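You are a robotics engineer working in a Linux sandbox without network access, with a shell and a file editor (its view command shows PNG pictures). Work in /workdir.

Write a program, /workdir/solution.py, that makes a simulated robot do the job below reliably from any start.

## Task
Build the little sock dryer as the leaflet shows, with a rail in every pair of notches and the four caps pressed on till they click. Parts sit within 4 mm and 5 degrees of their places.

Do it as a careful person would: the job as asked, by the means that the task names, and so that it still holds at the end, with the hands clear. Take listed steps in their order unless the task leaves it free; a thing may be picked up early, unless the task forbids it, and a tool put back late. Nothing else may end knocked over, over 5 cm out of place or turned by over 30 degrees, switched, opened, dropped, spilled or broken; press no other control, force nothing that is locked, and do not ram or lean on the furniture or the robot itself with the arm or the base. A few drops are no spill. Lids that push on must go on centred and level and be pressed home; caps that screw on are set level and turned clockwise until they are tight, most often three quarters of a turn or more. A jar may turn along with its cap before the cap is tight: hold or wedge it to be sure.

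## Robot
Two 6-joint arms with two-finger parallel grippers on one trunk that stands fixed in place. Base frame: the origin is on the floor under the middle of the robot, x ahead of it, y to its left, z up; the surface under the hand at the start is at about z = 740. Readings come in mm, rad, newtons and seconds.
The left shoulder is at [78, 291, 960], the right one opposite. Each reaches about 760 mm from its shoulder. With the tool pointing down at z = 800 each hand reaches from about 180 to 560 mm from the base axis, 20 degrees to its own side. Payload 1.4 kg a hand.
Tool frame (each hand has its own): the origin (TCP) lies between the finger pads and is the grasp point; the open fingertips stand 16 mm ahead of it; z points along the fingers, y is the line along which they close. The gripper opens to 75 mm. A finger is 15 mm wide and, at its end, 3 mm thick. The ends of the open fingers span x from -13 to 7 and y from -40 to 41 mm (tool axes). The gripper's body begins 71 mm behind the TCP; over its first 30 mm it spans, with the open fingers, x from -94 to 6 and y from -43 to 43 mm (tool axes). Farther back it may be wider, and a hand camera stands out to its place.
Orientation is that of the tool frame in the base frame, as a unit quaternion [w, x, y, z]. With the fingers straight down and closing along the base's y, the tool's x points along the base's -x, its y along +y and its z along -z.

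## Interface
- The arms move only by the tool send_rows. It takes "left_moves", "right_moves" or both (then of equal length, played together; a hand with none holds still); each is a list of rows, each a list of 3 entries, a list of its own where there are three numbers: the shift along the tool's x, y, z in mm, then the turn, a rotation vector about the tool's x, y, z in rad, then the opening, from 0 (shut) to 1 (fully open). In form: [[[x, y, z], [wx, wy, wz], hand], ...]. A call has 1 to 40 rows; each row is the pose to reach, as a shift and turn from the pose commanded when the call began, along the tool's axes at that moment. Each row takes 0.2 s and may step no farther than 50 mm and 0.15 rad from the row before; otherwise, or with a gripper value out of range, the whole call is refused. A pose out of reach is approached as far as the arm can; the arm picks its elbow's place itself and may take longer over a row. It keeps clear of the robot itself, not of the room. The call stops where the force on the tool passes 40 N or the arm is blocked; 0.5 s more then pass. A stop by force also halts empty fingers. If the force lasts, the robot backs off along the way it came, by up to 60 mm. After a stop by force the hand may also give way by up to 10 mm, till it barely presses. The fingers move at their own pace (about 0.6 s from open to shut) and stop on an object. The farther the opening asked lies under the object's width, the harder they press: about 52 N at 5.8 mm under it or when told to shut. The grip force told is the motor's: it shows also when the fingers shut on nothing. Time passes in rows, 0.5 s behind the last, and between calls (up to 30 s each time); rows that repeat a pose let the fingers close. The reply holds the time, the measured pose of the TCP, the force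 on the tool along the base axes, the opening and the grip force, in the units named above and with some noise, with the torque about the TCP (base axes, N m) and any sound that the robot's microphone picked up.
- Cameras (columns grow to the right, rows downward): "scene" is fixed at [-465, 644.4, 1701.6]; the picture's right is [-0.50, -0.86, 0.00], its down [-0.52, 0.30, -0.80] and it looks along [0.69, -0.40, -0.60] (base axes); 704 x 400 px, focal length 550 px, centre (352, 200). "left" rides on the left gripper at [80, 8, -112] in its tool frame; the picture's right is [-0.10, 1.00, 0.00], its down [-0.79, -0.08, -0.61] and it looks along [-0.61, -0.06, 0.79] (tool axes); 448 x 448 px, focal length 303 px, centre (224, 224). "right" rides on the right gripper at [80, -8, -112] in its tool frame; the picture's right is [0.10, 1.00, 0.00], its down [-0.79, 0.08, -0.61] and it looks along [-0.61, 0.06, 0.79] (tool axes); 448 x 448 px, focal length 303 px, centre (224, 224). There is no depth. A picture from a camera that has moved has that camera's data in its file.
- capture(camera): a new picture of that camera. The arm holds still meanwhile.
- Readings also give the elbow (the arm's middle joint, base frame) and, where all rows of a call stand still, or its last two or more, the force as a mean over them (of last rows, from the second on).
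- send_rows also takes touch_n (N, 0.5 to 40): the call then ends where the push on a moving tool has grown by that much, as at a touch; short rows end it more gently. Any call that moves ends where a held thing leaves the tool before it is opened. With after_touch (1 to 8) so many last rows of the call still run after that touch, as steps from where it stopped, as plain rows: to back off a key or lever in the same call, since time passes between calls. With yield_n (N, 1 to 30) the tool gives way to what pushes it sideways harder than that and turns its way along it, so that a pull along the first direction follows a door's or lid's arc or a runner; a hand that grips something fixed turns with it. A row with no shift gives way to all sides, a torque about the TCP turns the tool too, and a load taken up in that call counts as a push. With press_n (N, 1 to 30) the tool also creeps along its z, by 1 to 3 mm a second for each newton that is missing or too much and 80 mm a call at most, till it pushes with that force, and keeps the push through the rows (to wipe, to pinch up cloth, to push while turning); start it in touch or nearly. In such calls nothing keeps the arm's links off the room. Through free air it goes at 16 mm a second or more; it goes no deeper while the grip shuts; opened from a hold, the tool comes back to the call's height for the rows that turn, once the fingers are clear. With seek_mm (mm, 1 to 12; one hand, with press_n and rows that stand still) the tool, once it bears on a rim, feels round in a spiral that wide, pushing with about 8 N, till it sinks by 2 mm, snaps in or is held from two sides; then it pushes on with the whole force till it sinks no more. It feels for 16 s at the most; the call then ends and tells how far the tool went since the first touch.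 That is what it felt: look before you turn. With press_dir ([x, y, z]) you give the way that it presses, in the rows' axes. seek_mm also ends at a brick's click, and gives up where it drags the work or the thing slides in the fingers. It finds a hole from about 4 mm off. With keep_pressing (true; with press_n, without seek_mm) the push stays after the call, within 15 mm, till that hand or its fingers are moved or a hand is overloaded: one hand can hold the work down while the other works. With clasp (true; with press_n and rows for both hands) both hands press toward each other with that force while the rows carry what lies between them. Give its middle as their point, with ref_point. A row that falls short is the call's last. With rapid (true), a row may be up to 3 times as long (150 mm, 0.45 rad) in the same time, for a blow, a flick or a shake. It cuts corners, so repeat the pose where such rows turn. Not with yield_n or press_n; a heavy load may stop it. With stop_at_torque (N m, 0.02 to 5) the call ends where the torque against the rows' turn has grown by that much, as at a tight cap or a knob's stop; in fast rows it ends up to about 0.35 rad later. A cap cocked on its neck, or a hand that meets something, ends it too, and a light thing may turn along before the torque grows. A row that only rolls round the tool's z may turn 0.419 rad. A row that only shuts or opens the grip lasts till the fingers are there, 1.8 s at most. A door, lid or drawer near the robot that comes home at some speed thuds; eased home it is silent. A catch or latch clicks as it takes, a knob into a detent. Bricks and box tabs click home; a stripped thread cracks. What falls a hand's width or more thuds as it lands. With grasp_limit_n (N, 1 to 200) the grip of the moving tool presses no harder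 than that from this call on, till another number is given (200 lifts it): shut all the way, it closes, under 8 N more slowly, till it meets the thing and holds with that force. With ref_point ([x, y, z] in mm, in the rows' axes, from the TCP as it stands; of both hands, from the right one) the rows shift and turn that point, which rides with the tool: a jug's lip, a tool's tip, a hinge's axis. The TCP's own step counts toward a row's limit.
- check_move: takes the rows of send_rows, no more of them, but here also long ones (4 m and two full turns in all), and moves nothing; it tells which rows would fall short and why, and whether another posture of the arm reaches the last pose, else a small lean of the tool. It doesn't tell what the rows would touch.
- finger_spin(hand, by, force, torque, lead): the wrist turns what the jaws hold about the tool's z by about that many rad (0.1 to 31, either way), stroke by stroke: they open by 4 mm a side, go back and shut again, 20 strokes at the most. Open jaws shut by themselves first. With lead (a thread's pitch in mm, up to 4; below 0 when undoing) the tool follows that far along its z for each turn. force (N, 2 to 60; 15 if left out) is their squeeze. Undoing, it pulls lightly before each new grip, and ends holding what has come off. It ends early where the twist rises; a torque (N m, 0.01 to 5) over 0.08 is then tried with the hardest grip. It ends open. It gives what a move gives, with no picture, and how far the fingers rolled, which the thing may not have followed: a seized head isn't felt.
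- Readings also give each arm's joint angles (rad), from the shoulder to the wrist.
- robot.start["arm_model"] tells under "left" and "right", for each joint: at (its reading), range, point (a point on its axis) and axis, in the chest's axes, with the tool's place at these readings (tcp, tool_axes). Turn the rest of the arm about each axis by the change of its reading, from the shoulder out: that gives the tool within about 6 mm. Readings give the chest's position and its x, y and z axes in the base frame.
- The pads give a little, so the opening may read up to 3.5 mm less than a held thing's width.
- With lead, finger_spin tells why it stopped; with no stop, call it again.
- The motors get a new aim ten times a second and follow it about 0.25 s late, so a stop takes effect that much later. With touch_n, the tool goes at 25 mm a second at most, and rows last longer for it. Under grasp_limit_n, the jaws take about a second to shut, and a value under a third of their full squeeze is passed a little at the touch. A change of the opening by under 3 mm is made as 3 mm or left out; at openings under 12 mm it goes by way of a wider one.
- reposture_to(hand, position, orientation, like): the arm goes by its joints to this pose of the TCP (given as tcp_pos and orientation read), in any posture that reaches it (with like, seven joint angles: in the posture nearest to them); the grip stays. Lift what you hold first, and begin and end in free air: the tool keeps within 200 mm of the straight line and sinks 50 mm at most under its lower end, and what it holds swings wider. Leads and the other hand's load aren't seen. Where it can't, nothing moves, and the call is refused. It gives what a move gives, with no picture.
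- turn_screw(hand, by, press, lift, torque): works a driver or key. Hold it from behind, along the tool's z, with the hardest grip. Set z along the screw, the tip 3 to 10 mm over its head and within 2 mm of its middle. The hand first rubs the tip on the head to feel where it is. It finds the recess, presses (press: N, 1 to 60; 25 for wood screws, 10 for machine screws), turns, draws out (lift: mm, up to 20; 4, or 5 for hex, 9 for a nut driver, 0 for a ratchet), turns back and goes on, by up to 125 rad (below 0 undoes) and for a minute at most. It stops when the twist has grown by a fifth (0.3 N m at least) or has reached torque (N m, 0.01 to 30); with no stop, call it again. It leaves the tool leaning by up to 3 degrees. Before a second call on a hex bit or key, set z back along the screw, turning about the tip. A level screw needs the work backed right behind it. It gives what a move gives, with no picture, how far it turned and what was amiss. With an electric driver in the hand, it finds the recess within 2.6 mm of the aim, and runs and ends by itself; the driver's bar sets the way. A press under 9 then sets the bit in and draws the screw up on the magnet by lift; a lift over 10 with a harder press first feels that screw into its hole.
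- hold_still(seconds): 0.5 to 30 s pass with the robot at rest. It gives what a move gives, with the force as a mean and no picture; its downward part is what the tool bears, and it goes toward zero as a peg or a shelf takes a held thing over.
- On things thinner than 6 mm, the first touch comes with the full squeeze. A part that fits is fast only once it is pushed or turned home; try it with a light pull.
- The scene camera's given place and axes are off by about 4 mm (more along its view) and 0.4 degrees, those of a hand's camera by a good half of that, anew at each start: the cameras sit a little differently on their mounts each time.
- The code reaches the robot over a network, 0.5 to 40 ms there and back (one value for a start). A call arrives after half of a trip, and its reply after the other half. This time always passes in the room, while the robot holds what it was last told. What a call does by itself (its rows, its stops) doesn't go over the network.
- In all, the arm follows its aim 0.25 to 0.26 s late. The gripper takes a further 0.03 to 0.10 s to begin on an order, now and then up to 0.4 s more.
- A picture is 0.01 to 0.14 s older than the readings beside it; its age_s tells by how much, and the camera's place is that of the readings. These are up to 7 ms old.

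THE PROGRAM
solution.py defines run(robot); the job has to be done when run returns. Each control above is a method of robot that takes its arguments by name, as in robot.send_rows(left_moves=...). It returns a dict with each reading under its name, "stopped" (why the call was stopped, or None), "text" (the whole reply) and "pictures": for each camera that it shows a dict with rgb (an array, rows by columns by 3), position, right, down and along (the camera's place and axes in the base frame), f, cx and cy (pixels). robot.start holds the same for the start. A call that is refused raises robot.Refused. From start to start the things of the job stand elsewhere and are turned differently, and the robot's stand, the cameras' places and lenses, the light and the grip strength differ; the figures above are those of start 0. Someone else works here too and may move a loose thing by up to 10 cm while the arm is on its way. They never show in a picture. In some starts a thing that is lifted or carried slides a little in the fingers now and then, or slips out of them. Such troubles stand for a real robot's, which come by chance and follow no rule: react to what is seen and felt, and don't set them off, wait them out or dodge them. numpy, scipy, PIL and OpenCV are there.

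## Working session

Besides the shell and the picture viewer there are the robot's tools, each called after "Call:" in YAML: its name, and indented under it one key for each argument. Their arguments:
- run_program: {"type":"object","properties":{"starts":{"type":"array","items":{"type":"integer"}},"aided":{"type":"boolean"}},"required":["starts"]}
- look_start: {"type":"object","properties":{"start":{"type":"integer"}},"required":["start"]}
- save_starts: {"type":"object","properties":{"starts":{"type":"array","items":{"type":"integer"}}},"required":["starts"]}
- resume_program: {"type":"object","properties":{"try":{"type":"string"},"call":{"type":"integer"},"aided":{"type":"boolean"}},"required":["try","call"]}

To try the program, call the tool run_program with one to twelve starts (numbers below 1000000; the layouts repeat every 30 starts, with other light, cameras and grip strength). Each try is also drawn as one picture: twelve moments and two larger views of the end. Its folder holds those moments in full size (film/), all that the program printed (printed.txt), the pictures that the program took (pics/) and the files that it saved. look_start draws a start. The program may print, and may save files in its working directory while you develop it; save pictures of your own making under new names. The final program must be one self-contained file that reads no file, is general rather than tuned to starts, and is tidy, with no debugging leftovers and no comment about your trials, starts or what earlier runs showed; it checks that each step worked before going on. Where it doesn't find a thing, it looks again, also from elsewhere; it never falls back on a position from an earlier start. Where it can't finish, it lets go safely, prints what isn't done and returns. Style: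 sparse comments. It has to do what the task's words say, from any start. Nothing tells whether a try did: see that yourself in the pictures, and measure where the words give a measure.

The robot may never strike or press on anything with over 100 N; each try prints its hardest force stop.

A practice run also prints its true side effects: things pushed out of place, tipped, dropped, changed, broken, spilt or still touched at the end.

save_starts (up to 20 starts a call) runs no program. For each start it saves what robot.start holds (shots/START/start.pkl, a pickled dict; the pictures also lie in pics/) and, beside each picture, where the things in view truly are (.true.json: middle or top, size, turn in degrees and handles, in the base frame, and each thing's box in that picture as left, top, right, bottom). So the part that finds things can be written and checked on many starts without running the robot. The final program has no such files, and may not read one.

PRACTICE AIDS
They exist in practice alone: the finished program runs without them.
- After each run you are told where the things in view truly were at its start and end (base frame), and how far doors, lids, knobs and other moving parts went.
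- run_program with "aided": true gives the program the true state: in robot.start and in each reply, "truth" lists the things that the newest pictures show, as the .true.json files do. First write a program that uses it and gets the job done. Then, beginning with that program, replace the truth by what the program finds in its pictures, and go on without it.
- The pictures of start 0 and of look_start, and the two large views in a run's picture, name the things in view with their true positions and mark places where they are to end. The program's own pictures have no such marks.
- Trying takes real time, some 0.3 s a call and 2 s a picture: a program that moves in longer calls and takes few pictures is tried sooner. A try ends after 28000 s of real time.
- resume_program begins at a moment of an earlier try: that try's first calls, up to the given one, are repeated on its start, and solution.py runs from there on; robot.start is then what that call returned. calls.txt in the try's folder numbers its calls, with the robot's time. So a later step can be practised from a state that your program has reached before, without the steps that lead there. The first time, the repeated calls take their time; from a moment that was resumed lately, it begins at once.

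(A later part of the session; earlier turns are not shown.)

```bash
cd /workdir; cat src/c_shapes.py src/d_view.py
```

```text
# ---------------------------------------------------------------- shapes of the things

BLUE, WHITE, WOOD, DARK = range(4)
ALONG_X = (2, 0, 1)


class Solid:
    """A convex body lofted through rings of equally many points."""

    def __init__(self, rings, colour):
        v = np.array(rings, float)
        w = np.roll(v, -1, 1)
        middle = v.mean((0, 1))
        sides = unit(np.cross(w[1:] - v[:-1], v[1:] - w[:-1]))
        sides *= np.sign(((v[:-1] - middle) * sides).sum(-1, keepdims=True))
        ends = [unit(np.cross(v[i] - v[i].mean(0), w[i] - v[i].mean(0)).sum(0)) for i in (0, -1)]
        ends = [np.tile(e * np.sign((v[i, 0] - middle) @ e), (1, v.shape[1], 1)) for e, i in zip(ends, (0, -1))]
        faces = np.concatenate([ends[0], sides, ends[1]])
        pairs = ((v, v[:-1]), (w, v[1:]), (faces[:-1], sides), (faces[1:], np.roll(sides, 1, 1)))
        self.edges = np.stack([np.concatenate(pair).reshape(-1, 3) for pair in pairs])
        self.colour = colour
        self.corners = v.reshape(-1, 3)
        self.normals = np.vstack([ends[0][0, :1], sides.reshape(-1, 3), ends[1][0, :1]])
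        self.offsets = (self.normals @ self.corners.T).max(1)


def ring(radius, z, centre=(0, 0), count=24):
    t = np.arange(count) * 2 * PI / count
    radius = radius * 2 / (1 + np.cos(PI / count))
    return np.c_[centre[0] + radius * np.cos(t), centre[1] + radius * np.sin(t), np.full(count, z)]


def lathe(profile, colour, centre=(0, 0), axes=(0, 1, 2), count=24):
    return Solid([ring(r, z, centre, count)[:, axes] for r, z in profile], colour)


def box(x0, x1, y0, y1, z0, z1, colour):
    return Solid([[(x0, y0, z), (x1, y0, z), (x1, y1, z), (x0, y1, z)] for z in (z0, z1)], colour)


def pillow(x, y, half_x, half_y, z0, z1, r, colour):
    def layer(q, z):
        return [(x + sx * (half_x - r) + q * np.cos(t), y + sy * (half_y - r) + q * np.sin(t), z)
                for k, (sx, sy) in enumerate(((1, 1), (-1, 1), (-1, -1), (1, -1))) for t in PI / 2 * (k + np.arange(4) / 3)]
    steps = np.arange(4) * PI / 6.5
    return Solid([layer(r * np.cos(t), z0 + r - r * np.sin(t)) for t in steps[::-1]]
                 + [layer(r * np.cos(t), z1 - r + r * np.sin(t)) for t in steps], colour)


def post(x, y, radius, z0, z1):
    return block(x - radius, x + radius, y - radius, y + radius, z0, z1, min(radius, (z1 - z0) / 2))


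def stud(x, y, radius, z0, z1):
    """An upright cylinder with a flat top, as two crossed boxes."""
    side = 0.95 * radius
    return [(shift(x, y) @ rot(2, turn) @ m, half, r) for turn in (0, PI / 4)
            for m, half, r in [block(-side, side, -side, side, z0, z1, 0.45 * radius)]]


class Shape:
    """Solids to see and to hide things, with points along their edges; blocks and balls to collide."""

    def __init__(self, solids, rims=(), blocks=(), balls=None, spacing=3.0):
        self.solids, self.blocks, self.balls = solids, list(blocks), balls
        self.corners = np.vstack([s.corners for s in solids])
        self.starts = np.cumsum([0] + [len(s.corners) for s in solids[:-1]])
        self.middle = (self.corners.min(0) + self.corners.max(0)) / 2
        self.size = norm(self.corners - self.middle).max()
        if not spacing:
            return
        edges = [s.edges for s in solids]
        for radius, z, centre, up in rims:
            v = ring(radius, z, centre)
            edges.append(np.stack([v, np.roll(v, -1, 0), 0 * v + (0, 0, up), 0 * v + (0, 0, up)]))
        owner = np.concatenate([np.full(e.shape[1], k) for k, e in enumerate(edges)])
        a, b, normal_a, normal_b = np.concatenate(edges, 1)
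        counts = np.ceil(norm(b - a) / spacing - 1e-6).astype(int)
        edge = np.repeat(np.arange(len(a)), counts)
        points = a[edge] + np.concatenate([(np.arange(n) + 0.5) / max(n, 1) for n in counts])[:, None] * (b - a)[edge]
        keep = np.ones(len(edge), bool)
        for k, s in enumerate(solids):
            keep &= ((points @ s.normals.T - s.offsets).max(1) > 0.05) | (owner[edge] == k) | (owner[edge] >= len(solids))
        edge = edge[keep]
        self.points, self.steps = points[keep], (b - a)[edge] / counts[edge, None]
        self.normal_a, self.normal_b = normal_a[edge], normal_b[edge]
        self.colour = np.array([s.colour for s in solids] + [BLUE] * len(rims))[owner[edge]]
        self.crease = ((self.normal_a * self.normal_b).sum(1) < 0.5) | (owner[edge] >= len(solids))


FOOT_X, SOCKET_Y = 130.0, 29.0
SOCKET_TOP, SOCKET_FLOOR = 39.9, 8.0
UPRIGHT_LENGTH = 251.0
SHOULDER = {"wide": 115.0, "narrow": 215.0}
ARM_HALF = {"wide": 109.0, "narrow": 74.0}
NOTCHES = {"wide": (-95, -60, 0, 60, 95), "narrow": (-60, 0, 60)}
ARM_HEIGHT, NOTCH_FLOOR = 26.0, 13.2
CAP_HEIGHT, CAP_RADIUS = 20.0, 9.0
BOARD_TOP, BOARD_UPRIGHTS = 11.0, (-105, -35, 35, 105)
TRAY_RAILS, TRAY_RAIL_Z = 30.0 * np.arange(8) - 105, 31.0


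def base_shape():
    solids = [lathe([(5.9, -FOOT_X), (5.9, FOOT_X)], WHITE, (0, 9.1), ALONG_X)]
    rims, blocks, balls = [], [block(-FOOT_X, FOOT_X, -6, 6, 2.7, 14.7, 6)], [beads((-110, 0, 9), (110, 0, 9), 6, 12)]
    for x in (-FOOT_X, FOOT_X):
        solids += [pillow(x, 0, 18.95, 99.9, 1.2, 8.2, 2.5, BLUE), pillow(x, 0, 15, 16.6, 5, 24, 3.5, BLUE)]
        blocks += [block(x - 19, x + 19, -100, 100, 0, 20, 2), block(x - 15, x + 15, -17, 17, 0, 24, 2)]
        balls += [beads((x + s, -90, 10), (x + s, 90, 10), 10, 12) for s in (-9, 9)]
        for s in (-1, 1):
            solids += [pillow(x, s * 70.5, 17.3, 26.6, 5, 19.8, 5.5, BLUE),
                       lathe([(12.35, 7), (12.35, SOCKET_TOP)], BLUE, (x, s * SOCKET_Y))]
            rims.append((9.8, SOCKET_TOP, (x, s * SOCKET_Y), 1))
            blocks += stud(x, s * SOCKET_Y, 12.5, 0, 40)
    return Shape(solids, rims, blocks, np.vstack(balls))


def upright_shape():
    low, high, top = SHOULDER["wide"], SHOULDER["narrow"], UPRIGHT_LENGTH
    solids = [lathe([(7, 0), (8, 1), (8, low)], WHITE), lathe([(6.55, low - 1), (6.55, high)], WHITE),
              lathe([(5.05, high - 1), (5.05, top - 1.5), (3.55, top)], WHITE)]
    sections = ((8, 0, low), (6.5, low, high), (5, high, top))
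    blocks = [post(0, 0, r, max(z0 - r, 0), z1) for r, z0, z1 in sections]
    balls = [beads((0, 0, z0 + r), (0, 0, z1 - r), r, int((z1 - z0) / 9)) for r, z0, z1 in sections]
    return Shape(solids, (), blocks, np.vstack(balls))


def arm_shape(kind):
    half, notches, top = ARM_HALF[kind], list(NOTCHES[kind]), ARM_HEIGHT
    solids, rims = [box(-half, half, -5.9, 5.9, 0, NOTCH_FLOOR, BLUE)], []
    blocks = [block(-half, half, -6, 6, 0, NOTCH_FLOOR, 1)]
    for a, b in zip([None] + notches, notches + [None]):
        outline = [(-half, top), (-half, NOTCH_FLOOR)] if a is None else [(a + 6.8, top), (a + 4.42, 21.5), (a + 4.42, NOTCH_FLOOR)]
        outline += [(half, NOTCH_FLOOR), (half, top)] if b is None else [(b - 4.42, NOTCH_FLOOR), (b - 4.42, 21.5), (b - 6.8, top)]
        solids.append(Solid([[(x, y, z) for x, z in outline] for y in (-5.9, 5.9)], BLUE))
        blocks.append(block(outline[1][0], outline[-2][0], -6, 6, 0, top, 1))
    balls = [beads((6 - half, 0, z), (half - 6, 0, z), 6, int(half / 5)) for z in (6, 20)]
    for x in (-SOCKET_Y, SOCKET_Y):
        solids.append(lathe([(11.35, 0), (11.35, top)], BLUE, (x, 0)))
        rims.append((6.6 if kind == "wide" else 5.1, top, (x, 0), 1))
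        blocks += stud(x, 0, 12, 0, top)
        balls.append([(x, 0, 13, 12)])
    return Shape(solids, rims, blocks, np.vstack(balls), 2.5)


def rail_shape():
    solids = [lathe([(3.95, -145), (3.95, 145)], WHITE, axes=ALONG_X)]
    solids += [lathe([(4.1, s * 138.6), (6.3, s * 141), (6.3, s * 148.8), (4.1, s * 150.8)], BLUE, axes=ALONG_X) for s in (-1, 1)]
    blocks = [block(-145, 145, -4, 4, -4, 4, 4), block(138, 151, -6.5, 6.5, -6.5, 6.5, 5), block(-151, -138, -6.5, 6.5, -6.5, 6.5, 5)]
    return Shape(solids, (), blocks, np.vstack([beads((-135, 0, 0), (135, 0, 0), 4, 34), beads((-145, 0, 0), (145, 0, 0), 6.5, 2)]), 4.0)


def cap_shape():
    solid = lathe([(CAP_RADIUS, 0), (CAP_RADIUS, CAP_HEIGHT - 3), (5.5, CAP_HEIGHT)], BLUE)
    return Shape([solid], [(6.5, 0, (0, 0), -1)], stud(0, 0, CAP_RADIUS, 0, CAP_HEIGHT), beads((0, 0, 9), (0, 0, 11), 9, 2), 1.5)


def board_shape():
    solids = [box(-160, 160, -30, 220, 2.7, 10.4, WOOD)]
    blocks = [block(-160, 160, -30, 220, -20, BOARD_TOP)]
    for x in BOARD_UPRIGHTS:
        solids.append(lathe([(12.35, 10), (12.35, 47)], WOOD, (x, 0)))
        blocks += stud(x, 0, 12.5, 0, 47)
    for y in (66, 109, 152, 195):
        solids.append(lathe([(3.4, 10), (3.4, 18.7)], WOOD, (-135, y), count=12))
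        blocks += [post(x, y, 3.5, 0, 19) for x in (-135, -SOCKET_Y, SOCKET_Y)]
    return Shape(solids, (), blocks, spacing=4.0)


def tray_shape():
    blocks = [block(-160, 160, -125, 125, -20, 10.5)] + [block(x - 5, x + 5, -122, 122, 0, 26.5) for x in (-131, 131)]
    blocks += [block(x - 5, x + 5, y - 10, y + 10, 0, 38, 1) for x in (-131, 131) for y in 30.0 * np.arange(9) - 120]
    return Shape([box(-159.8, 159.8, -124.7, 124.7, 2.7, 10.4, WOOD)], (), blocks, spacing=5.0)


def hand_shape(gap):
    """What hides things from a hand's camera: fingers and body, a little enlarged."""
    levels = ((17.5, -7, 7.5, 4.5), (6, -14, 7.5, 6), (-15, -31, 8, 11.5), (-38, -56, 9, 17.5), (-55, -95, 9, 23), (-68, -95, 9, 25))
    solids = [box(-96, 7, -70, 70, -102, -62, DARK)]
    for s in (-1, 1):
        inner = s * (gap / 2 - 0.5)
        rings = [[(x0, inner, z), (x1, inner, z), (x1, inner + s * t, z), (x0, inner + s * t, z)] for z, x0, x1, t in levels]
        solids += [Solid(pair, DARK) for pair in zip(rings, rings[1:])]
    return Shape(solids, spacing=0)


def block_shape(blocks):
    solids = []
    for m, half, rounding in blocks:
        x, y, z = half + rounding
        solids.append(Solid([apply(m, [(-x, -y, h), (x, -y, h), (x, y, h), (-x, y, h)]) for h in (-z, z)], DARK))
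    return Shape(solids, spacing=0)


SHAPES = {"base": base_shape(), "upright": upright_shape(), "wide": arm_shape("wide"), "narrow": arm_shape("narrow"),
          "rail": rail_shape(), "cap": cap_shape(), "board": board_shape(), "tray": tray_shape()}
# ---------------------------------------------------------------- seeing shapes in pictures

class Lens:
    """A camera at a pose; enough to tell what it would see."""

    def __init__(self, pose, f, centre, screens=()):
        self.pose, self.f, self.centre = pose, f, centre
        self.screens = list(screens)

    def pixels(self, points):
        return points[..., :2] / np.maximum(points[..., 2:], 1) * self.f + self.centre

    def framed(self, points, border=4):
        return (np.abs(self.pixels(points) - self.centre) < self.centre - border).all(-1) & (points[..., 2] > 20)

    def hidden(self, points, scene):
        """Which points (camera frame) lie behind a solid of the scene, a list of (world pose, shape)."""
        out = np.zeros(len(points), bool)
        flat, reach = points[:, :2] / points[:, 2:], 1 - 0.3 / norm(points)
        for pose, shape in list(scene) + self.screens:
            pose = inv(self.pose) @ pose
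            corners = apply(pose, shape.corners)
            corners[:, :2] /= np.maximum(corners[:, 2:], 1)
            low, high = (f.reduceat(corners, shape.starts)[:, None] for f in (np.minimum, np.maximum))
            maybe = ((flat > low[..., :2]) & (flat < high[..., :2])).all(-1) & (points[:, 2] > low[..., 2]) & (high[..., 2] > 1)
            for k in np.flatnonzero(maybe.any(1)):
                i = np.flatnonzero(maybe[k] & ~out)
                normals = shape.solids[k].normals @ pose[:3, :3].T
                slope = points[i] @ normals.T
                t = (shape.solids[k].offsets + normals @ pose[:3, 3] - 0.12) / np.where(slope == 0, 1e-9, slope)
                enter, leave = np.where(slope < 0, t, 0).max(1), np.where(slope >= 0, t, 1).min(1)
                out[i[enter < np.minimum(leave, reach[i])]] = True
        return out

    def outlines(self, things, scene, most=260):
        """The visible edges of each (world pose, shape) of things."""
        found = []
        for pose, shape in things:
            pose = inv(self.pose) @ pose
            eye = shape.points - inv(pose)[:3, 3]
            a, b = (eye * shape.normal_a).sum(1) < 0, (eye * shape.normal_b).sum(1) < 0
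            i = np.flatnonzero((a != b) | (a & b & shape.crease))
            i = i[self.framed(apply(pose, shape.points[i]))]
            share = max(len(i) / (2 * most), 1)
            i = i[(np.arange(int(len(i) / share)) * share).astype(int)]
            found.append((pose, shape, i, a != b, share))
        points = [apply(pose, shape.points[i]) for pose, shape, i, _, _ in found]
        masks = np.split(self.hidden(np.vstack(points), scene), np.cumsum([len(p) for p in points])[:-1])
        return [Outline(self, pose, shape, i[~mask], rim[i[~mask]], share) for (pose, shape, i, rim, share), mask in zip(found, masks)]


class View(Lens):
    def __init__(self, picture):
        u, _, v = np.linalg.svd(np.c_[picture["right"], picture["down"], picture["along"]])
        pose = shift_by(picture["position"])
        pose[:3, :3] = u @ v
        super().__init__(pose, picture["f"], np.array([picture["cx"], picture["cy"]]) - 0.5)
        self.rgb = np.asarray(picture["rgb"])
        soft = cv2.GaussianBlur(self.rgb.astype(np.float32), (0, 0), 0.6)
        self.linear = cv2.GaussianBlur((self.rgb.astype(np.float32) / 255) ** 2.2, (0, 0), 0.6)
        self.root = np.sqrt(soft + 4)
        r, g, b = np.moveaxis(np.log(soft + 8), -1, 0)
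        self.layers = np.dstack([np.clip((b - (r + g) / 2 - 0.12) / 0.22, 0, 1), np.minimum(r, b) / 0.3,
                                 np.clip((r - b - 0.2) / 0.25, 0, 1)]).astype(np.float32)
        self.blurs = {}

    def blurred(self, sigma):
        if sigma not in self.blurs:
            self.blurs[sigma] = cv2.GaussianBlur(self.layers, (0, 0), sigma)
        return self.blurs[sigma]


def sample(image, uv):
    return cv2.remap(image, np.ascontiguousarray(uv, np.float32), None, cv2.INTER_LINEAR, borderMode=cv2.BORDER_REPLICATE)


class Outline:
    """Edge points of one shape as one camera sees them. Poses are in the camera's frame."""

    def __init__(self, view, pose, shape, index, silhouette, share):
        self.view, self.silhouette, self.shape = view, silhouette, shape
        self.points, self.colour = shape.points[index], shape.colour[index]
        seen, turn = apply(pose, self.points), pose[:3, :3].T
        plane = np.cross(seen, shape.steps[index] @ turn)
        outward = (plane * ((shape.normal_a[index] + shape.normal_b[index]) @ turn)).sum(1) >= 0
        self.normals = unit(plane[:, :2]) * np.where(outward, 1, -1)[:, None]
        self.weights = np.minimum(norm(plane[:, :2]) / seen[:, 2] ** 2 * view.f / 4, 1) * share
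        self.length = 4 * self.weights[silhouette].sum()
        self.match = 0.0

    def slopes(self, pose):
        """Pixels by which the edges move outward for a small twist of the shape."""
        seen = apply(pose, self.points)
        ray = np.c_[self.normals, -(self.normals * seen[:, :2]).sum(1) / seen[:, 2]] * self.view.f / seen[:, 2:]
        ray = ray @ pose[:3, :3]
        return np.c_[ray, np.cross(self.points, ray)]

    def spread(self, pose, cov):
        slopes = self.slopes(pose)
        return np.sqrt(np.percentile(((slopes @ cov) * slopes).sum(1), 85))

    def contrast(self, poses, blur, most=110):
        """For each pose, the summed step into the shape's colour across its silhouette, in pixels of outline."""
        i = np.flatnonzero(self.silhouette)
        i = i[::len(i) // most + 1]
        if not len(i):
            return np.zeros(len(poses))
        uv, image = self.view.pixels(apply(poses, self.points[i])), self.view.blurred(blur)
        offset = self.normals[i] * (blur + 0.4)
        step = (sample(image, uv - offset) - sample(image, uv + offset))[:, np.arange(len(i)), self.colour[i]]
        return np.clip(step, -0.4, 1) @ self.weights[i] * self.length / self.weights[i].sum()

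    def search(self, uv, reach):
        """Outward distance to the likeliest edge, and its strength."""
        view, rows = self.view, np.arange(len(uv))
        s = np.arange(-np.ceil(reach) - 2, np.ceil(reach) + 2.1, 0.5)
        line = uv[:, None] + s[:, None] * self.normals[:, None]
        root, layers = sample(view.root, line), sample(view.layers, line)
        own = layers[rows, :, self.colour]
        slope = norm(root[:, 4:-2] - root[:, 2:-4])
        inner, outer = own[:, :-6], own[:, 6:]
        white, rim = (self.colour == WHITE)[:, None], self.silhouette[:, None]
        tinted = np.where(white, 1 - layers[:, :-6, [BLUE, WOOD]].max(-1), np.maximum(inner, outer * ~rim))
        score = np.minimum(slope, 2.5) * (0.1 + tinted) * np.where(rim, 0.35 + np.clip(inner - outer, -0.2, 1), 1)
        score = (score * np.exp(-(s[3:-3] / reach) ** 2))[:, 1:-1] * ((slope[:, 1:-1] >= slope[:, :-2]) & (slope[:, 1:-1] > slope[:, 2:]))
        best = score.argmax(1) + 1
        steps = np.diff(sample(view.linear, line)[rows[:, None], best[:, None] + np.arange(-1, 8)], axis=1)
        mass = np.maximum((steps * (steps[:, 3] + steps[:, 4])[:, None]).sum(2), 0) ** 2
        fine = 0.5 * mass @ (np.arange(8) - 3.5) / (mass.sum(1) + 1e-14)
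        self.tinted = tinted[:, tinted.shape[1] // 2] > 0.3
        return s[3 + best] + fine, slope[rows, best] * (score.max(1) > 0) * (tinted[rows, best] > 0.2)

    def evidence(self, pose, reach):
        """Information matrix and vector for the twist that would put the shape onto its edges."""
        offset, strength = self.search(self.view.pixels(apply(pose, self.points)), reach)
        found = strength > 0.45
        hit = found & (np.abs(offset) < 0.9)
        counted = self.weights * self.silhouette
        self.match = counted @ hit / (counted @ np.where(hit | ~self.tinted, 1, 0.5) + 1e-9)
        return self.information(pose, found / (1 + (offset / max(0.45, reach / 2 - 0.6)) ** 2), offset)

    def information(self, pose, trust=1.0, offset=0.0):
        """Allows for outlines that look a little shifted or swollen, and for faults of the model."""
        rows = np.c_[self.slopes(pose), self.normals, self.silhouette, np.zeros(len(self.points)) + offset]
        m = rows.T @ (rows * (self.weights * trust / 0.6 ** 2)[:, None])
        m = m - m[:, 6:9] @ np.linalg.solve(m[6:9, 6:9] + np.diag([0.1, 0.1, 0.2] ** np.array(-2.0)), m[6:9])
        about = adjoint(shift_by(self.shape.middle))
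        slack = about @ np.diag([0.12] * 3 + [0.12 / self.shape.size] * 3) ** 2 @ about.T
        softer = np.linalg.inv(np.eye(6) + m[:6, :6] @ slack)
        return softer @ m[:6, :6], softer @ m[:6, 9]


def draw(cov, count):
    values, vectors = np.linalg.eigh(cov)
    return RNG.normal(size=(count, len(cov))) * np.sqrt(np.maximum(values, 0)) @ vectors.T


def align(shape, pose, cov, views, scene, count=500):
    """Coarse search for the world pose at which the silhouette has most contrast in the views."""
    for level in range(7):
        if level in (0, 2, 4):
            outlines = [v.outlines([(pose, shape)], scene + [(pose, shape)], 120)[0] for v in views]
            outlines = [o for o in outlines if o.length > 15]
        if not outlines:
            break
        spreads = [o.spread(inv(o.view.pose) @ pose, cov) for o in outlines]
        if max(spreads) < 0.7:
            break
        poses = pose @ twist(draw(cov, count) * np.linspace(0, 1.4, count)[:, None] ** 0.3)
        blurs = [min((0.8, 1.5, 2.5, 4, 6), key=lambda b: abs(b - s / 3.5)) for s in spreads]
        pose = poses[np.argmax(sum(o.contrast(inv(o.view.pose) @ poses, b) for o, b in zip(outlines, blurs)))]
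        cov = cov * 0.22
    return pose


def fit(shape, guess, cov, views, scene, count=500):
    """Pose of one shape from several views of known pose: pose, share and length of the outline that is matched."""
    pose = align(shape, guess, cov, views, scene, count)
    prior = np.linalg.inv(cov + 1e-10 * np.eye(6))
    for step, reach in enumerate((4, 3, 3, 2, 2, 2)):
        if step in (0, 3):
            outlines = [v.outlines([(pose, shape)], scene + [(pose, shape)], 150)[0] for v in views]
            outlines = [o for o in outlines if o.length > 15]
            if not outlines:
                return pose, 0.0, 0.0
        info, pull = map(sum, zip(*[o.evidence(inv(o.view.pose) @ pose, reach) for o in outlines]))
        pose = pose @ twist(np.linalg.solve(info + prior, pull + prior @ untwist(inv(pose) @ guess)))
    matched = sum(o.match * o.length for o in outlines)
    return pose, matched / sum(o.length for o in outlines), matched
```

```bash
cd /workdir; cat src/e_arm.py src/f_world.py; cat dev/lib.py dev/t1.py
```

```text
# ---------------------------------------------------------------- the arms: errors and motion

class Trouble(Exception):
    """A step did not go as planned; the caller may look again and retry."""


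class Estimate:
    """One Gaussian over the arms' errors and the parts' poses."""

    def __init__(self):
        self.mean, self.cov = np.zeros(0), np.zeros((0, 0))

    def add(self, mean, sigma):
        slot = slice(len(self.mean), len(self.mean) + len(mean))
        self.mean = np.r_[self.mean, mean]
        self.cov = np.pad(self.cov, (0, len(mean)))
        self.cov[slot, slot] = np.diag(np.square(sigma))
        return slot

    def fade(self, slot, keep, noise):
        self.mean[slot] *= keep
        self.cov[slot] *= keep
        self.cov[:, slot] *= keep
        self.cov[slot, slot] += noise

    def gain(self, slopes, info):
        """Kalman gain, to be applied to an information vector."""
        across = self.cov @ slopes.T
        return across @ np.linalg.inv(np.eye(len(info)) + info @ slopes @ across)

    def absorb(self, slopes, info, pull=None):
        gain = self.gain(slopes, info)
        if pull is not None:
            self.mean += gain @ pull
        self.cov -= gain @ info @ slopes @ self.cov
        self.cov = (self.cov + self.cov.T) / 2


STIFFNESS = np.array([80, 80, 80, 10, 10, 10]) * 1e3  # N mm / rad
FRICTION_LAG = np.array([6, 19, 16, 14, 13, 9]) * 1e-3
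STEP_NOISE = np.array([1.3, 3, 3, 2.8, 2.2, 2.5]) * 1e-3
MASSES = ((1, (0, 0, 132), 1.4), (2, (125, 0, 50), 1.0), (3, (35, 0, -50), 0.46), (4, (0, 0, -25), 0.4), (5, (0, 0, -80), 0.7))
JOINT_TWISTS = 6 * np.arange(6) + 3 + np.array(AXES)
SUBSETS = (np.arange(1, 64)[:, None] >> np.arange(6)) % 2 == 1


def gravity_torque(f):
    torque = np.zeros(6)
    for k, centre, mass in MASSES:
        moments = np.cross(apply(f[k], centre) - f[:k + 1, :3, 3], [0, 0, -9.81e-3 * mass])
        torque[:k + 1] += (moments * f[np.arange(k + 1), :3, AXES[:k + 1]]).sum(1)
    return torque


def pose_error(have, want):
    """Shift and turn, in world axes, that take one pose to another."""
    return np.r_[want[:3, 3] - have[:3, 3], have[:3, :3] @ untwist(inv(have) @ want)[3:]]


def damped_solve(slopes, error):
    scale = np.array([1, 1, 1, 150, 150, 150.0])
    a = slopes * scale[:, None]
    return np.linalg.solve(a.T @ a + 25 * np.eye(6), a.T @ (error * scale))


class Arm:
    """Drives one arm by its joints and tells where its tool truly is."""

    def __init__(self, robot, hand, estimate):
        self.robot, self.hand, self.estimate = robot, hand, estimate
        links = np.tile([0.8] * 3 + [0.003] * 3, 6)
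        links[:6] *= 1.7
        links[JOINT_TWISTS] = 0.01, 0.012, 0.015, 0.02, 0.025, 0.06
        # link faults, backlash, sag under gravity, what is left over in this posture, the camera's mount
        mean = np.r_[np.zeros(36), np.array([-2.4, -1, -0.3, -0.8, -1.1, -0.6, 0, 0.7, 1, 6, 0, 0]) * 1e-3, np.zeros(12)]
        sigma = np.r_[links, np.array([0.8] * 6 + [0, 0.4, 0.8, 2, 2, 0] + [1.8] * 6) * 1e-3, [2.5] * 3, [0.004] * 3]
        self.slot = estimate.add(mean, sigma)
        self.slack, self.lag = np.zeros(6), np.tile(FRICTION_LAG, (2, 1))
        self.opening, self.load, self.synced = 75.0, None, False
        self.q = self.command = self.joints(robot.start)
        self.note(robot.start)
        view = View(robot.start["pictures"][hand])
        self.mount, self.f, self.centre = inv(fk(hand, self.q)) @ view.pose, view.f, view.centre

    def joints(self, reply):
        """Motor angles, sharpened with the finer reading of the tool's pose."""
        r, s = reply[self.hand + "_joint angles"], SIDE[self.hand]
        q = np.array([-s * r[0], r[1], r[3] - PI / 2, r[4] - PI / 2, s * (r[5] - PI / 2), s * r[6]])
        tool = shift_by(reply[self.hand + "_tcp_pos"])
        tool[:3, :3] = Rotation.from_quat(np.roll(reply[self.hand + "_orientation"], -1)).as_matrix()
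        scale = np.array([0.01] * 3 + [1] * 3)
        a = jacobian(self.hand, q) * scale[:, None]
        return q + np.linalg.solve(a.T @ a + np.eye(6), a.T @ (pose_error(fk(self.hand, q), tool) * scale))

    def note(self, reply):
        q = self.joints(reply)
        step, lead = q - self.q, self.command - q
        slack = np.clip(self.slack + np.where(np.abs(step) > 8e-4, step, 0) / 0.0025, -1, 1)
        slack = np.where((np.abs(lead) > 0.5 * FRICTION_LAG) & (np.abs(step) > 0.01), np.sign(lead), slack)
        keep = np.exp(-max(norm(step) - 0.002, 0) / 0.35)
        noise = 0.0018 ** 2 * (1 - keep ** 2) + (np.array([5, 2, 2, 2, 2, 2]) * 1e-4 * (slack - self.slack)) ** 2
        self.estimate.fade(slice(self.slot.start + 48, self.slot.start + 54), keep, np.diag(noise + 1e-8))
        self.q, self.slack = q, slack
        self.gap = reply[self.hand + "_finger_gap"]

    def locate(self, q=None):
        """True pose of the tool, and its slopes against the estimate."""
        q = self.q if q is None else q
        x = self.estimate.mean[self.slot]
        features = np.array([self.slack, gravity_torque(frames(self.hand, q)), np.ones(6)])
        faults = x[:36].copy()
        faults[JOINT_TWISTS] += (x[36:54].reshape(3, 6) * features).sum(0)
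        chain = [shift(*ROOT[self.hand])]
        for j, fault in enumerate(twist(faults.reshape(6, 6))):
            chain.append(chain[-1] @ LINKS[j] @ rot(AXES[j], q[j]) @ fault)
        tool = chain[-1] @ FLANGE
        links = np.hstack([adjoint(m) for m in inv(tool) @ np.array(chain[1:])])
        slopes = np.zeros((6, len(self.estimate.mean)))
        slopes[:, self.slot] = np.hstack([links] + [links[:, JOINT_TWISTS] * f for f in features] + [np.zeros((6, 6))])
        return tool, slopes

    @property
    def pose(self):
        return self.locate()[0]

    def locate_camera(self, q=None):
        tool, slopes = self.locate(q)
        slot = slice(self.slot.stop - 6, self.slot.stop)
        mount = self.mount @ twist(self.estimate.mean[slot])
        slopes = adjoint(inv(mount)) @ slopes
        slopes[:, slot] = np.eye(6)
        return tool @ mount, slopes

    def bias(self, q):
        """What a faultless arm would have to add to the motor angles q to stand as this one does."""
        return damped_solve(jacobian(self.hand, q), pose_error(fk(self.hand, q), self.locate(q)[0]))

    @property
    def posture(self):
        return self.q + self.bias(self.q)

    def motors(self, postures):
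        postures = np.array(postures)
        ends = [self.bias(q - self.bias(q)) for q in postures[[0, -1]]]
        return postures - np.linspace(ends[0], ends[1], len(postures))
# ---------------------------------------------------------------- where the parts are

def spread_about(point, shifts, turns):
    """Covariance of a part's twist for independent shifts of, and turns about, one of its points."""
    about = adjoint(shift_by(point))
    return about @ np.diag(np.r_[np.broadcast_to(shifts, 3), np.broadcast_to(turns, 3) * DEG] ** 2.0) @ about.T


class Part:
    """A thing whose pose is kept relative to its parent: the table (None), an arm or another part."""

    def __init__(self, kind, estimate):
        self.kind, self.shape, self.estimate = kind, SHAPES[kind], estimate
        self.slot = estimate.add(np.zeros(6), np.zeros(6))
        self.parent, self.local, self.known = None, np.eye(4), False
        self.seat, self.match, self.seen = None, None, 0.0

    def locate(self):
        local = self.local @ twist(self.estimate.mean[self.slot])
        slopes = np.zeros((6, len(self.estimate.mean)))
        if self.parent is not None:
            pose, slopes = self.parent.locate()
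            local, slopes = pose @ local, adjoint(inv(local)) @ slopes
        slopes[:, self.slot] += np.eye(6)
        return local, slopes

    @property
    def pose(self):
        local = self.local @ twist(self.estimate.mean[self.slot])
        return local if self.parent is None else self.parent.pose @ local

    @property
    def middle(self):
        return apply(self.pose, self.shape.middle)

    def fold(self):
        self.local = self.local @ twist(self.estimate.mean[self.slot])
        self.estimate.mean[self.slot] = 0

    def put(self, parent, local, cov):
        self.parent, self.local, self.known = parent, local, True
        self.estimate.fade(self.slot, 0, cov)

    def loosen(self, cov):
        self.estimate.cov[self.slot, self.slot] += cov

    def attach(self, parent):
        """Hands the part to another parent; its pose and the doubt about it stay."""
        local, slopes = self.locate()
        if parent is not None:
            pose, parent_slopes = parent.locate()
            local = inv(pose) @ local
            slopes = slopes - adjoint(inv(local)) @ parent_slopes
        self.parent, self.local = parent, local
        self.estimate.mean[self.slot] = 0
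        cov = self.estimate.cov
        cov[self.slot] = slopes @ cov
        cov[:, self.slot] = cov @ slopes.T


def relative(locate_a, locate_b):
    """Pose of b in a's frame, and the slopes of its twist."""
    (a, slopes_a), (b, slopes_b) = locate_a, locate_b
    pose = inv(a) @ b
    return pose, slopes_b - adjoint(inv(pose)) @ slopes_a


def stacked(evidence):
    """Joins (slopes, information, pull) of several parts."""
    slopes, infos, pulls = zip(*evidence)
    return np.vstack(slopes), block_diag(*infos), np.concatenate(pulls)


class World:
    GOOD_MATCH = 0.5

    def __init__(self, robot):
        self.robot, self.estimate = robot, Estimate()
        self.arms = {hand: Arm(robot, hand, self.estimate) for hand in HANDS}
        counts = {"base": 1, "board": 1, "tray": 1, "upright": 4, "wide": 2, "narrow": 2, "rail": 8, "cap": 4}
        self.parts = [Part(kind, self.estimate) for kind, count in counts.items() for _ in range(count)]
        self.base, self.board, self.tray = self.parts[:3]

    def of_kind(self, *kinds):
        return [p for p in self.parts if p.kind in kinds]

    def scene(self, without=()):
        return [(p.pose, p.shape) for p in self.parts if p.known and p not in without]

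    def screens(self, arm, q=None):
        other = self.arms[OTHER[arm.hand]]
        links = arm_blocks(other.hand, other.posture, other.gap)[:6]
        return [(arm.locate(q)[0], hand_shape(arm.gap)), (other.pose, hand_shape(other.gap)),
                (np.eye(4), block_shape(links[:4] + links[5:] + ROBOT_BLOCKS[:1]))]

    def picture(self, arm):
        view = View(self.robot.capture(camera=arm.hand)["pictures"][arm.hand])
        nudge = damped_solve(jacobian(arm.hand, arm.q), pose_error(fk(arm.hand, arm.q), view.pose @ inv(arm.mount)))
        arm.q = arm.q + nudge
        view.pose, view.screens = arm.locate_camera()[0], self.screens(arm)
        return view

    def observe(self, arm, view=None, ignore=()):
        """Takes a picture and corrects the estimate with every known part that it shows."""
        view = view or self.picture(arm)
        for part in self.parts:
            part.match, part.seen = None, 0.0
        parts = [p for p in self.parts if p.known and p not in ignore]
        start = self.estimate.mean.copy()
        for _ in range(3):
            evidence = self.converge(arm, view, parts, start)
            doubtful = [p for p in evidence if p.match < self.GOOD_MATCH]
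            parts = [p for p in evidence if p not in doubtful]
            if all(np.trace(slopes.T @ info @ slopes @ self.estimate.cov) < 1 for slopes, info, _ in map(evidence.get, doubtful)):
                break
            self.estimate.mean = start.copy()
        self.estimate.mean = start
        if parts:
            self.estimate.absorb(*stacked(map(evidence.get, parts)))
        for part in self.parts:
            part.fold()
        view.pose, view.screens = arm.locate_camera()[0], self.screens(arm)
        return view

    def in_view(self, arm, view, parts):
        view.pose = arm.locate_camera()[0]
        view.screens[0] = arm.pose, view.screens[0][1]
        outlines = view.outlines([(p.pose, p.shape) for p in parts], self.scene()) if parts else []
        return {p: o for p, o in zip(parts, outlines) if o.length > 30}

    def converge(self, arm, view, parts, start):
        est = self.estimate
        outlines, hints, cov = self.in_view(arm, view, parts), [], est.cov
        for part in sorted(outlines, key=lambda p: -outlines[p].length * (1 + (p.shape.colour == BLUE).mean())):
            pose, slopes = relative(arm.locate_camera(), part.locate())
            if outlines[part].spread(pose, slopes @ cov @ slopes.T) > 2.0:
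                view.pose, view.screens[0] = arm.locate_camera()[0], (arm.pose, view.screens[0][1])
                found = align(part.shape, part.pose, slopes @ cov @ slopes.T, [view], self.scene([part]))
                info = outlines[part].information(pose, 0.05)[0]
                hints.append((slopes, info, info @ (untwist(inv(part.pose) @ found) + slopes @ (est.mean - start))))
                slopes, info, pull = stacked(hints)
                gain = est.gain(slopes, info)
                est.mean, cov = start + gain @ pull, est.cov - gain @ info @ slopes @ est.cov
        evidence = {}
        for step, reach in enumerate((5, 4, 3, 2, 2)):
            if step == 3 or (step == 0 and hints):
                outlines = self.in_view(arm, view, parts)
            camera, evidence = arm.locate_camera(), {}
            for part, outline in outlines.items():
                pose, slopes = relative(camera, part.locate())
                info, pull = outline.evidence(pose, reach)
                evidence[part] = slopes, info, pull + info @ slopes @ (est.mean - start)
                part.match, part.seen = outline.match, outline.length
            if evidence:
                slopes, info, pull = stacked(evidence.values())
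                est.mean = start + est.gain(slopes, info) @ pull
        return evidence
import os,sys,glob,pickle,time
os.environ.setdefault('OMP_NUM_THREADS','1');os.environ.setdefault('OPENBLAS_NUM_THREADS','1')
for _f in sorted(glob.glob('/workdir/src/[a-y]_*.py')): exec(compile(open(_f).read(),_f,'exec'))
np.set_printoptions(precision=2,suppress=True,linewidth=170)
def overlay(view,world,sc=2,things=None,screens=False):
    im=cv2.resize(view.rgb,None,fx=sc,fy=sc,interpolation=cv2.INTER_CUBIC);things=things or world.scene()
    for (m,sh),o in zip(things,view.outlines(things,things,2000)):
        for p,s in zip((view.pixels(apply(inv(view.pose)@m,o.points))+.5)*sc-.5,o.silhouette): cv2.circle(im,(int(p[0]*4),int(p[1]*4)),3,(255,0,0) if s else (255,255,0),-1,cv2.LINE_AA,2)
    if screens:
        for m,sh in view.screens:
            for s in sh.solids:
                a,b=apply(inv(view.pose)@m,s.edges[0]),apply(inv(view.pose)@m,s.edges[1])
                for p,q in zip(a,b):
                    if min(p[2],q[2])>5: cv2.line(im,*[tuple(int(v) for v in np.clip((view.pixels(x)+.5)*sc,-9e3,9e3)) for x in (p,q)],(0,255,0))
    return im
def show(ims,cols=2,f='/workdir/v/m.png'):
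    ims=list(ims);ims+=[ims[0]*0]*(-len(ims)%cols);cv2.imwrite(f,np.vstack([np.hstack(ims[i:i+cols]) for i in range(0,len(ims),cols)])[...,::-1])
exec(open('/workdir/dev/lib.py').read())
S=sys.argv[1];L=pickle.load(open(f'/workdir/runs/008_start{S}/log.pkl','rb'))
class Rb:
    start=pickle.load(open('/workdir/shots/0/start.pkl','rb'))
    def capture(s,camera): return s.r
rb=Rb();W=World(rb);flat=lambda s,t:spread_about([0,0,0],[s,s,.1],[.02,.02,t])
W.base.put(None,shift(545,158,TABLE)@rot(2,10*DEG),flat(8,2));W.board.put(None,shift(490,-215,TABLE),flat(8,2));W.tray.put(None,shift(522,464,TABLE)@rot(2,16*DEG),flat(8,2))
for p,x in zip(W.of_kind('upright'),BOARD_UPRIGHTS): p.put(W.board,shift(x,0,11),spread_about([0,0,15],.3,.4))
for p,y in zip(W.of_kind('rail'),TRAY_RAILS): p.put(W.tray,shift(0,y,TRAY_RAIL_Z),spread_about([0,0,0],[2,.5,.5],.1))
for p,y in zip(W.of_kind('wide','narrow'),(195,152,109)): p.put(W.board,shift(0,y,11),spread_about([0,0,0],[1,1,.3],[.1,.1,.5]))
ims=[];k=0;E=[];views=[]
for x in L:
    if x[0]=='send':
        W.arms[x[1]].command=x[2][-1];W.arms[x[1]].note(x[4]);continue
    rb.r=x[5];a=W.arms[x[1]];t=time.time();v=W.picture(a);c0=v.pose;t0=a.pose;_,J=a.locate();sd=np.sqrt(np.diag(J@W.estimate.cov@J.T))
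    W.observe(a,v);d=untwist(inv(t0)@a.pose);E.append((k,)+tuple(d[:3])+tuple(sd[:3]));views.append((v.pose,x[5]['pictures'][x[1]],v.screens))
    if k%56<5 or k%9==0: print(k,x[1][0],d[:3],sd[:3],'%.2f'%(time.time()-t),W.base.pose[:3,3],np.sqrt(np.diag(W.estimate.cov)[W.base.slot][:2]),' '.join('%s%.2f'%(p.kind[:2],p.match) for p in W.parts[:3] if p.match is not None))
    if k in(0,20,60,90): ims.append(overlay(v,W,screens=True))
    k+=1
E=np.array(E);m=(E[:,0]%53)>12;print(np.sqrt((E[m]**2).mean(0)))
for p in W.parts[:7]: print(p.kind,untwist(p.local)*[1,1,1,57.3,57.3,57.3])
show(ims);pickle.dump((views,W.scene(),[p.kind for p in W.parts if p.known]),open(f'/workdir/dev/t1_{S}.pkl','wb'))
```

View /workdir/start0/pics/000_scene.png

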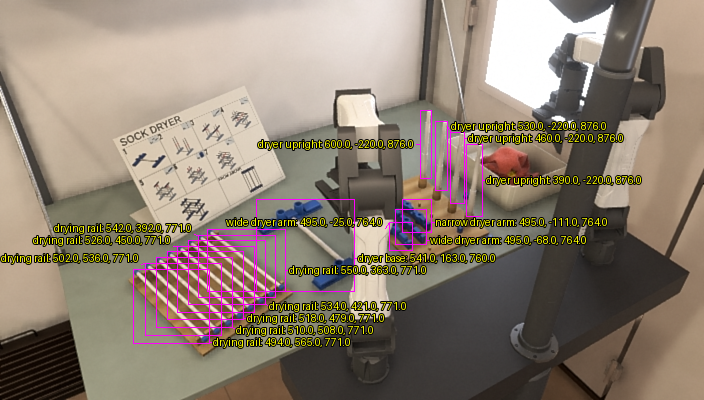

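```bash
cd /workdir; cat dev/kin0.py | head -120; cat dev/lay.py; cat dev/top.py; cat dev/mont.py; ls shots/0 shots/0/* runs/008_start0 | head -40; cat solution.py
```

```text
import numpy as np, time, pickle, os, sys
from scipy.spatial.transform import Rotation as Rot
np.set_printoptions(precision=3,suppress=True,linewidth=160)
def Rx(a): c,s=np.cos(a),np.sin(a); return np.array([[1,0,0],[0,c,-s],[0,s,c]])
def Ry(a): c,s=np.cos(a),np.sin(a); return np.array([[c,0,s],[0,1,0],[-s,0,c]])
def Rz(a): c,s=np.cos(a),np.sin(a); return np.array([[c,-s,0],[s,c,0],[0,0,1]])
R0=np.diag([-1.,1,-1])
ROOT={'left':np.array([60,300,960.]),'right':np.array([60,-300,960.])}
LO=np.array([-2.5,-1.536,-1.536,-3.107,-1.536,-2.059]);HI=np.array([2.5,2.059,1.484,-0.035,1.536,2.059])
def T(R,p):
    M=np.eye(4);M[:3,:3]=R;M[:3,3]=p;return M
def fk(h,a):
    R=Rz(a[0]);p=ROOT[h]+R@[20,0,0]
    R=R@Ry(a[1]);p=p+R@[0,0,264]
    R=R@Ry(a[2]);p=p+R@[245,0,60]
    R=R@Ry(a[3]);p=p+R@[0,0,-74]
    R=R@Rx(a[4])@Rz(a[5])@R0
    return T(R,p+R@[44,0,166.3])
def ik(h,M):
    R=M[:3,:3];W=M[:3,3]-R@[44,0,166.3]-ROOT[h]
    a1=np.arctan2(W[1],W[0]);Q=Rz(-a1)@R@R0
    a5=np.arcsin(np.clip(-Q[1,2],-1,1));p=np.arctan2(Q[0,2],Q[2,2]);a6=np.arctan2(Q[1,0],Q[1,1])
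    x=np.hypot(W[0],W[1])-20+74*np.sin(p);z=W[2]+74*np.cos(p)
    L1,L2=264,np.hypot(245,60);d=np.hypot(x,z);c=(d*d-L1*L1-L2*L2)/(2*L1*L2)
    if abs(c)>1: return None
    e=np.arccos(c);a2=np.arctan2(x,z)-np.arctan2(L2*np.sin(e),L1+L2*np.cos(e));a3=e-np.arctan2(245,60)
    a=np.array([a1,a2,a3,p-a2-a3,a5,a6])
    return a if (a>=LO).all() and (a<=HI).all() else None
def ang(h,q):
    s=1 if h=='left' else -1
    return np.array([-s*q[0],q[1],q[3]-np.pi/2,q[4]-np.pi/2,s*(q[5]-np.pi/2),s*q[6]])
def tool(head,tilt): return Rz(np.radians(head))@Ry(-np.radians(tilt))@R0
def read(r,h):
    w,x,y,z=r[h+'_orientation'];return T(Rot.from_quat([x,y,z,w]).as_matrix(),r[h+'_tcp_pos'])
def quat(R):
    x,y,z,w=Rot.from_matrix(R).as_quat();return [float(w),float(x),float(y),float(z)]
def lookpose(h,target,dist,head,tilt):
    R=tool(head,tilt);s=1 if h=='left' else -1
    d=np.array([-0.42,-0.06*s,0.9]);d/=np.linalg.norm(d)
    cam=np.array(target)-dist*(R@d)
    return T(R,cam-R@[80,8*s,-112])
def chain(h,a):
    R=Rz(a[0]);P=[ROOT[h]];A=[np.array([0,0,1.])]
    p=ROOT[h]+R@[20,0,0];P.append(p);A+= [R[:,1]]*3
    R=R@Ry(a[1]);p=p+R@[0,0,264];P.append(p)
    R=R@Ry(a[2]);p=p+R@[245,0,60];P.append(p)
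    R=R@Ry(a[3]);p=p+R@[0,0,-74];P+=[p,p];A.append(R[:,0])
    R=R@Rx(a[4]);A.append(R[:,2])
    return np.array(P),np.array(A)
def jac(h,a,p=None):
    P,A=chain(h,a)
    if p is None: p=fk(h,a)[:3,3]
    return np.vstack([np.cross(A,p-P).T,A.T])
def rv(R): return Rot.from_matrix(R).as_rotvec()
def joints(r,h):
    a0=ang(h,r[h+'_joint angles']);M=read(r,h);N=fk(h,a0);J=jac(h,a0)
    e=np.r_[M[:3,3]-N[:3,3],rv(M[:3,:3]@N[:3,:3].T)];w=np.r_[[1/.1]*3,[1/.001]*3]
    return a0+np.linalg.lstsq(np.vstack([J*w[:,None],np.eye(6)/.001]),np.r_[e*w,np.zeros(6)],rcond=None)[0]
DEAD=np.array([.006,.022,.016,.018,.018,.019])
class Dev:
    def __init__(s,robot):
        s.robot=robot;s.cmd={};s.a={};s.grip={'left':1,'right':1};s.log=[];s.r=robot.start;s.n=0
        for h in ('left','right'): s.sync(h)
    def note(s,r):
        s.n+=1
        if 'clock' in r:
            s.r=r
            for h in ('left','right'): s.a[h]=joints(r,h)
        return r
    def sync(s,h):
        M=read(s.r,h);s.cmd[h]=ik(h,M)
        return s.note(s.robot.reposture_to(hand=h,position=M[:3,3].tolist(),orientation=quat(M[:3,:3])))
    def send(s,h,A,**k):
        for i in range(0,len(A),40):
            out=[]
            for a in A[i:i+40]:
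                D=np.linalg.inv(fk(h,s.cmd[h]))@fk(h,a);out.append([D[:3,3].tolist(),rv(D[:3,:3]).tolist(),s.grip[h]])
            s.cmd[h]=np.array(A[i:i+40][-1]);r=s.note(s.robot.send_rows(**{h+'_moves':out},**k))
            s.log.append(('send',h,np.array(A[i:i+40]),s.a[h].copy(),r))
            if r['stopped']: print('stopped',r['stopped']);break
        return r
    def go(s,h,M,step=1,**k):
        a=ik(h,M) if M.shape==(4,4) else M
        if a is None: print('no ik',M[:3,3]);return None
        c=a+DEAD*np.clip((a-s.a[h])/.004,-1,1);c0=s.cmd[h]
        J=jac(h,a);d=c-c0;n=int(max(np.abs(J[:3])@np.abs(d))/45/step+np.abs(d).sum()/.14/step*.5)+1
        n=max(n,int(np.abs(d).sum()/.14)+1)
        return s.send(h,[c0+d*(i+1)/n for i in range(n)]+[c],**k)
    def pic(s,c,tag=''):
        r=s.note(s.robot.capture(camera=c))
        s.log.append(('pic',c,tag,{h:s.a[h].copy() for h in s.a},{h:s.cmd[h].copy() for h in s.a},r,s.r,s.n))
    def save(s): pickle.dump(s.log,open('log.pkl','wb'))
def aim(h,target,head,tilt,at=(35,0,-5),roll=0):
    R=tool(head,tilt)@Rx(np.radians(roll));return T(R,np.array(target)-R@np.array(at,float))
import json,glob,pickle,numpy as np
def truth(n):
    out={}
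    for f in glob.glob(f'/workdir/shots/{n}/pics/*.true.json'):
        d=json.load(open(f)); d=d if isinstance(d,list) else d.get('things',d)
        for t in d: out[(t['name'],tuple(t['centre']))]=t
    return list(out.values())
if __name__=='__main__':
    for n in [0]+list(range(2,30))+[31]:
        T=truth(n);s=pickle.load(open(f'/workdir/shots/{n}/start.pkl','rb'))
        g=lambda k:[t for t in T if k in t['name']]
        b=g('base');u=np.array([t['centre'] for t in g('upright')]);r=np.array([t['centre'] for t in g('rail')])
        print(n,'base',b[0]['centre'],b[0].get('yaw'),'up',u.mean(0).round(),len(u),'rail',r.mean(0).round(),len(r),np.round(s['chest position']),np.round(s['left_tcp_pos']),np.round(s['right_tcp_pos']))
s=pickle.load(open('/workdir/shots/0/start.pkl','rb'));p=s['pictures']['scene']
if __name__=='__main__':
  for z in (870,893):
    for uv in [(281,358),(610,217),(688,260),(534,345),(372,368),(600,255)]:
        d=np.array(p['along'])+np.array(p['right'])*(uv[0]-352)/550+np.array(p['down'])*(uv[1]-200)/550
        print(z,uv,(p['position']+d*(z-p['position'][2])/d[2]).round())
exec(open('/workdir/dev/cal0.py').read())
ss=[0,2,3,5,7,10,12,14,15,17,20,21,24,25,28]
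ims=[]
for s in ss:
    d=pickle.load(open(f'/workdir/shots/{s}/start.pkl','rb'));v=View(d['pictures']['scene'])
    k=3.2;X,Y=np.meshgrid(np.arange(1100,50,-k),np.arange(900,-900,-k),indexing='ij')
    C=xf(inv(v.M),np.stack([X,Y,X*0+742],-1));im=cv2.remap(v.rgb,v.px(C).astype(np.float32),None,cv2.INTER_CUBIC)
    for x in range(200,1100,200): im[int((1100-x)/k),::4]=(255,0,0)
    for y in range(-800,900,200): im[::4,int((900-y)/k)]=(255,0,0)
    cv2.putText(im,str(s),(3,20),0,.7,(255,255,0),2);ims.append(im)
Image.fromarray(np.vstack([np.hstack(ims[i:i+3]) for i in range(0,15,3)])).save('/workdir/v/m.png')
import sys,glob,os
from PIL import Image, ImageDraw
def mont(files,out,cols=4,sc=1,crop=None):
    ims=[Image.open(f).convert('RGB') for f in files]
    if crop: ims=[i.crop(crop) for i in ims]
    ims=[i.resize((int(i.width*sc),int(i.height*sc)),Image.LANCZOS) for i in ims]
    w=max(i.width for i in ims);h=max(i.height for i in ims)
    M=Image.new('RGB',(w*min(cols,len(ims)),h*((len(ims)+cols-1)//cols)))
    for k,(i,f) in enumerate(zip(ims,files)):
        ImageDraw.Draw(i).text((3,3),os.path.basename(f)[:-4],fill=(255,0,0));M.paste(i,(w*(k%cols),h*(k//cols)))
    M.save(out)
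if __name__=='__main__':
    run=glob.glob('/workdir/runs/%03d_*'%int(sys.argv[1]))
    run=[r for r in run if len(run)==1 or r.endswith('start'+os.environ.get('S',''))][0]
    cols=int(sys.argv[2]);sc=float(sys.argv[3])
    fs=[]
    for n in sys.argv[4:]:
        if '-' in n:
            a,b=map(int,n.split('-'));fs+=[f for f in sorted(glob.glob(run+'/pics/*.png')) if a<=int(os.path.basename(f).split('_')[0])<=b]
        else: fs+=sorted(glob.glob(run+'/pics/%03d_*.png'%int(n)))
    crop=tuple(map(int,os.environ['CROP'].split(','))) if 'CROP' in os.environ else None
    mont(fs,'/workdir/v/m.png',cols,sc,crop)
shots/0/start.pkl

runs/008_start0:
calls.txt
film
film.png
log.pkl
pics
printed.txt
solution.py

shots/0:
pics
start.pkl

shots/0/pics:
000_left.json
000_left.png
000_left.true.json
000_right.json
000_right.png
000_right.true.json
000_scene.json
000_scene.png
000_scene.true.json
exec(open('/workdir/dev/kin0.py').read())
def run(robot):
    d=Dev(robot);h='left';rng=np.random.default_rng(0);out=[]
    def send(A,tag,**k):
        a0=d.a[h].copy();r=d.send(h,A,**k);out.append((tag,a0,np.array(A),d.a[h].copy(),r))
    def ramp(b,tag):
        c=d.cmd[h];n=int(max(np.abs(b-c)@[550,550,480,330,280,170]/45,np.abs(b-c).sum()/.14))+1
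        send([c+(b-c)*(i+1)/n for i in range(n)],tag)
    for t in range(10):
        a=ik(h,T(tool(rng.uniform(-60,40),rng.uniform(15,35)),[rng.uniform(380,480),rng.uniform(150,330),rng.uniform(900,980)]))
        if a is None or (a>HI-.1).any(): continue
        ramp(a,'ramp');send([a],'hold1');send([a]*5,'hold2')
        sg=lambda:rng.choice([-1,1],6)
        a=a+rng.normal(size=6)*.005;s=sg();send([a+s*DEAD*k*(-1)**i for i,k in enumerate(np.arange(1.8,.5,-.1)) for _ in (0,1)]+[a],'dithA',rapid=True)
        a=a+rng.normal(size=6)*.005;s=sg();send([a+s*DEAD*k*(-1)**i for i,k in enumerate(np.arange(2.3,.5,-.1))]+[a],'dithB',rapid=True)
        a=a+rng.normal(size=6)*.005;s=sg();send([a+s*DEAD*k*(-1)**i for i,k in enumerate(np.arange(2.2,.6,-.25))]+[a],'dithC',rapid=True)
        s=sg()
        for k in (1,1.2,1.4,1.6,2,1.2,1.2): send([d.a[h]+s*k*DEAD,d.a[h]],'pulse%g'%k)
        s=sg()
        for k in (.4,.6,.8,1,1,1.2,1.2): send([d.a[h]+s*k*DEAD],'step%g'%k)
    d.grip[h]=0;K=np.array([80,80,80,10,10,10.])
    for tilt in (0,25):
        ramp(ik(h,T(tool(-20,tilt),[300,200,900])),'ramp');ramp(ik(h,T(tool(-20,tilt),[300,200,790])),'ramp')
        send([ik(h,T(tool(-20,tilt),[300,200,z])) for z in np.arange(785,741,-4)],'down');a=d.a[h].copy();J=jac(h,a)
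        for F in (3,6,10,15,20,25,10,0):
            b=a+J[2]*-F/1e3/K;c=d.cmd[h];send([c+(b-c)*(i+1)/4 for i in range(4)]+[b]*2,'press%d'%F)
            if out[-1][-1]['stopped']: d.sync(h);break
        ramp(ik(h,T(tool(-20,tilt),[300,200,850])),'ramp')
    pickle.dump(out,open('log.pkl','wb'))
```

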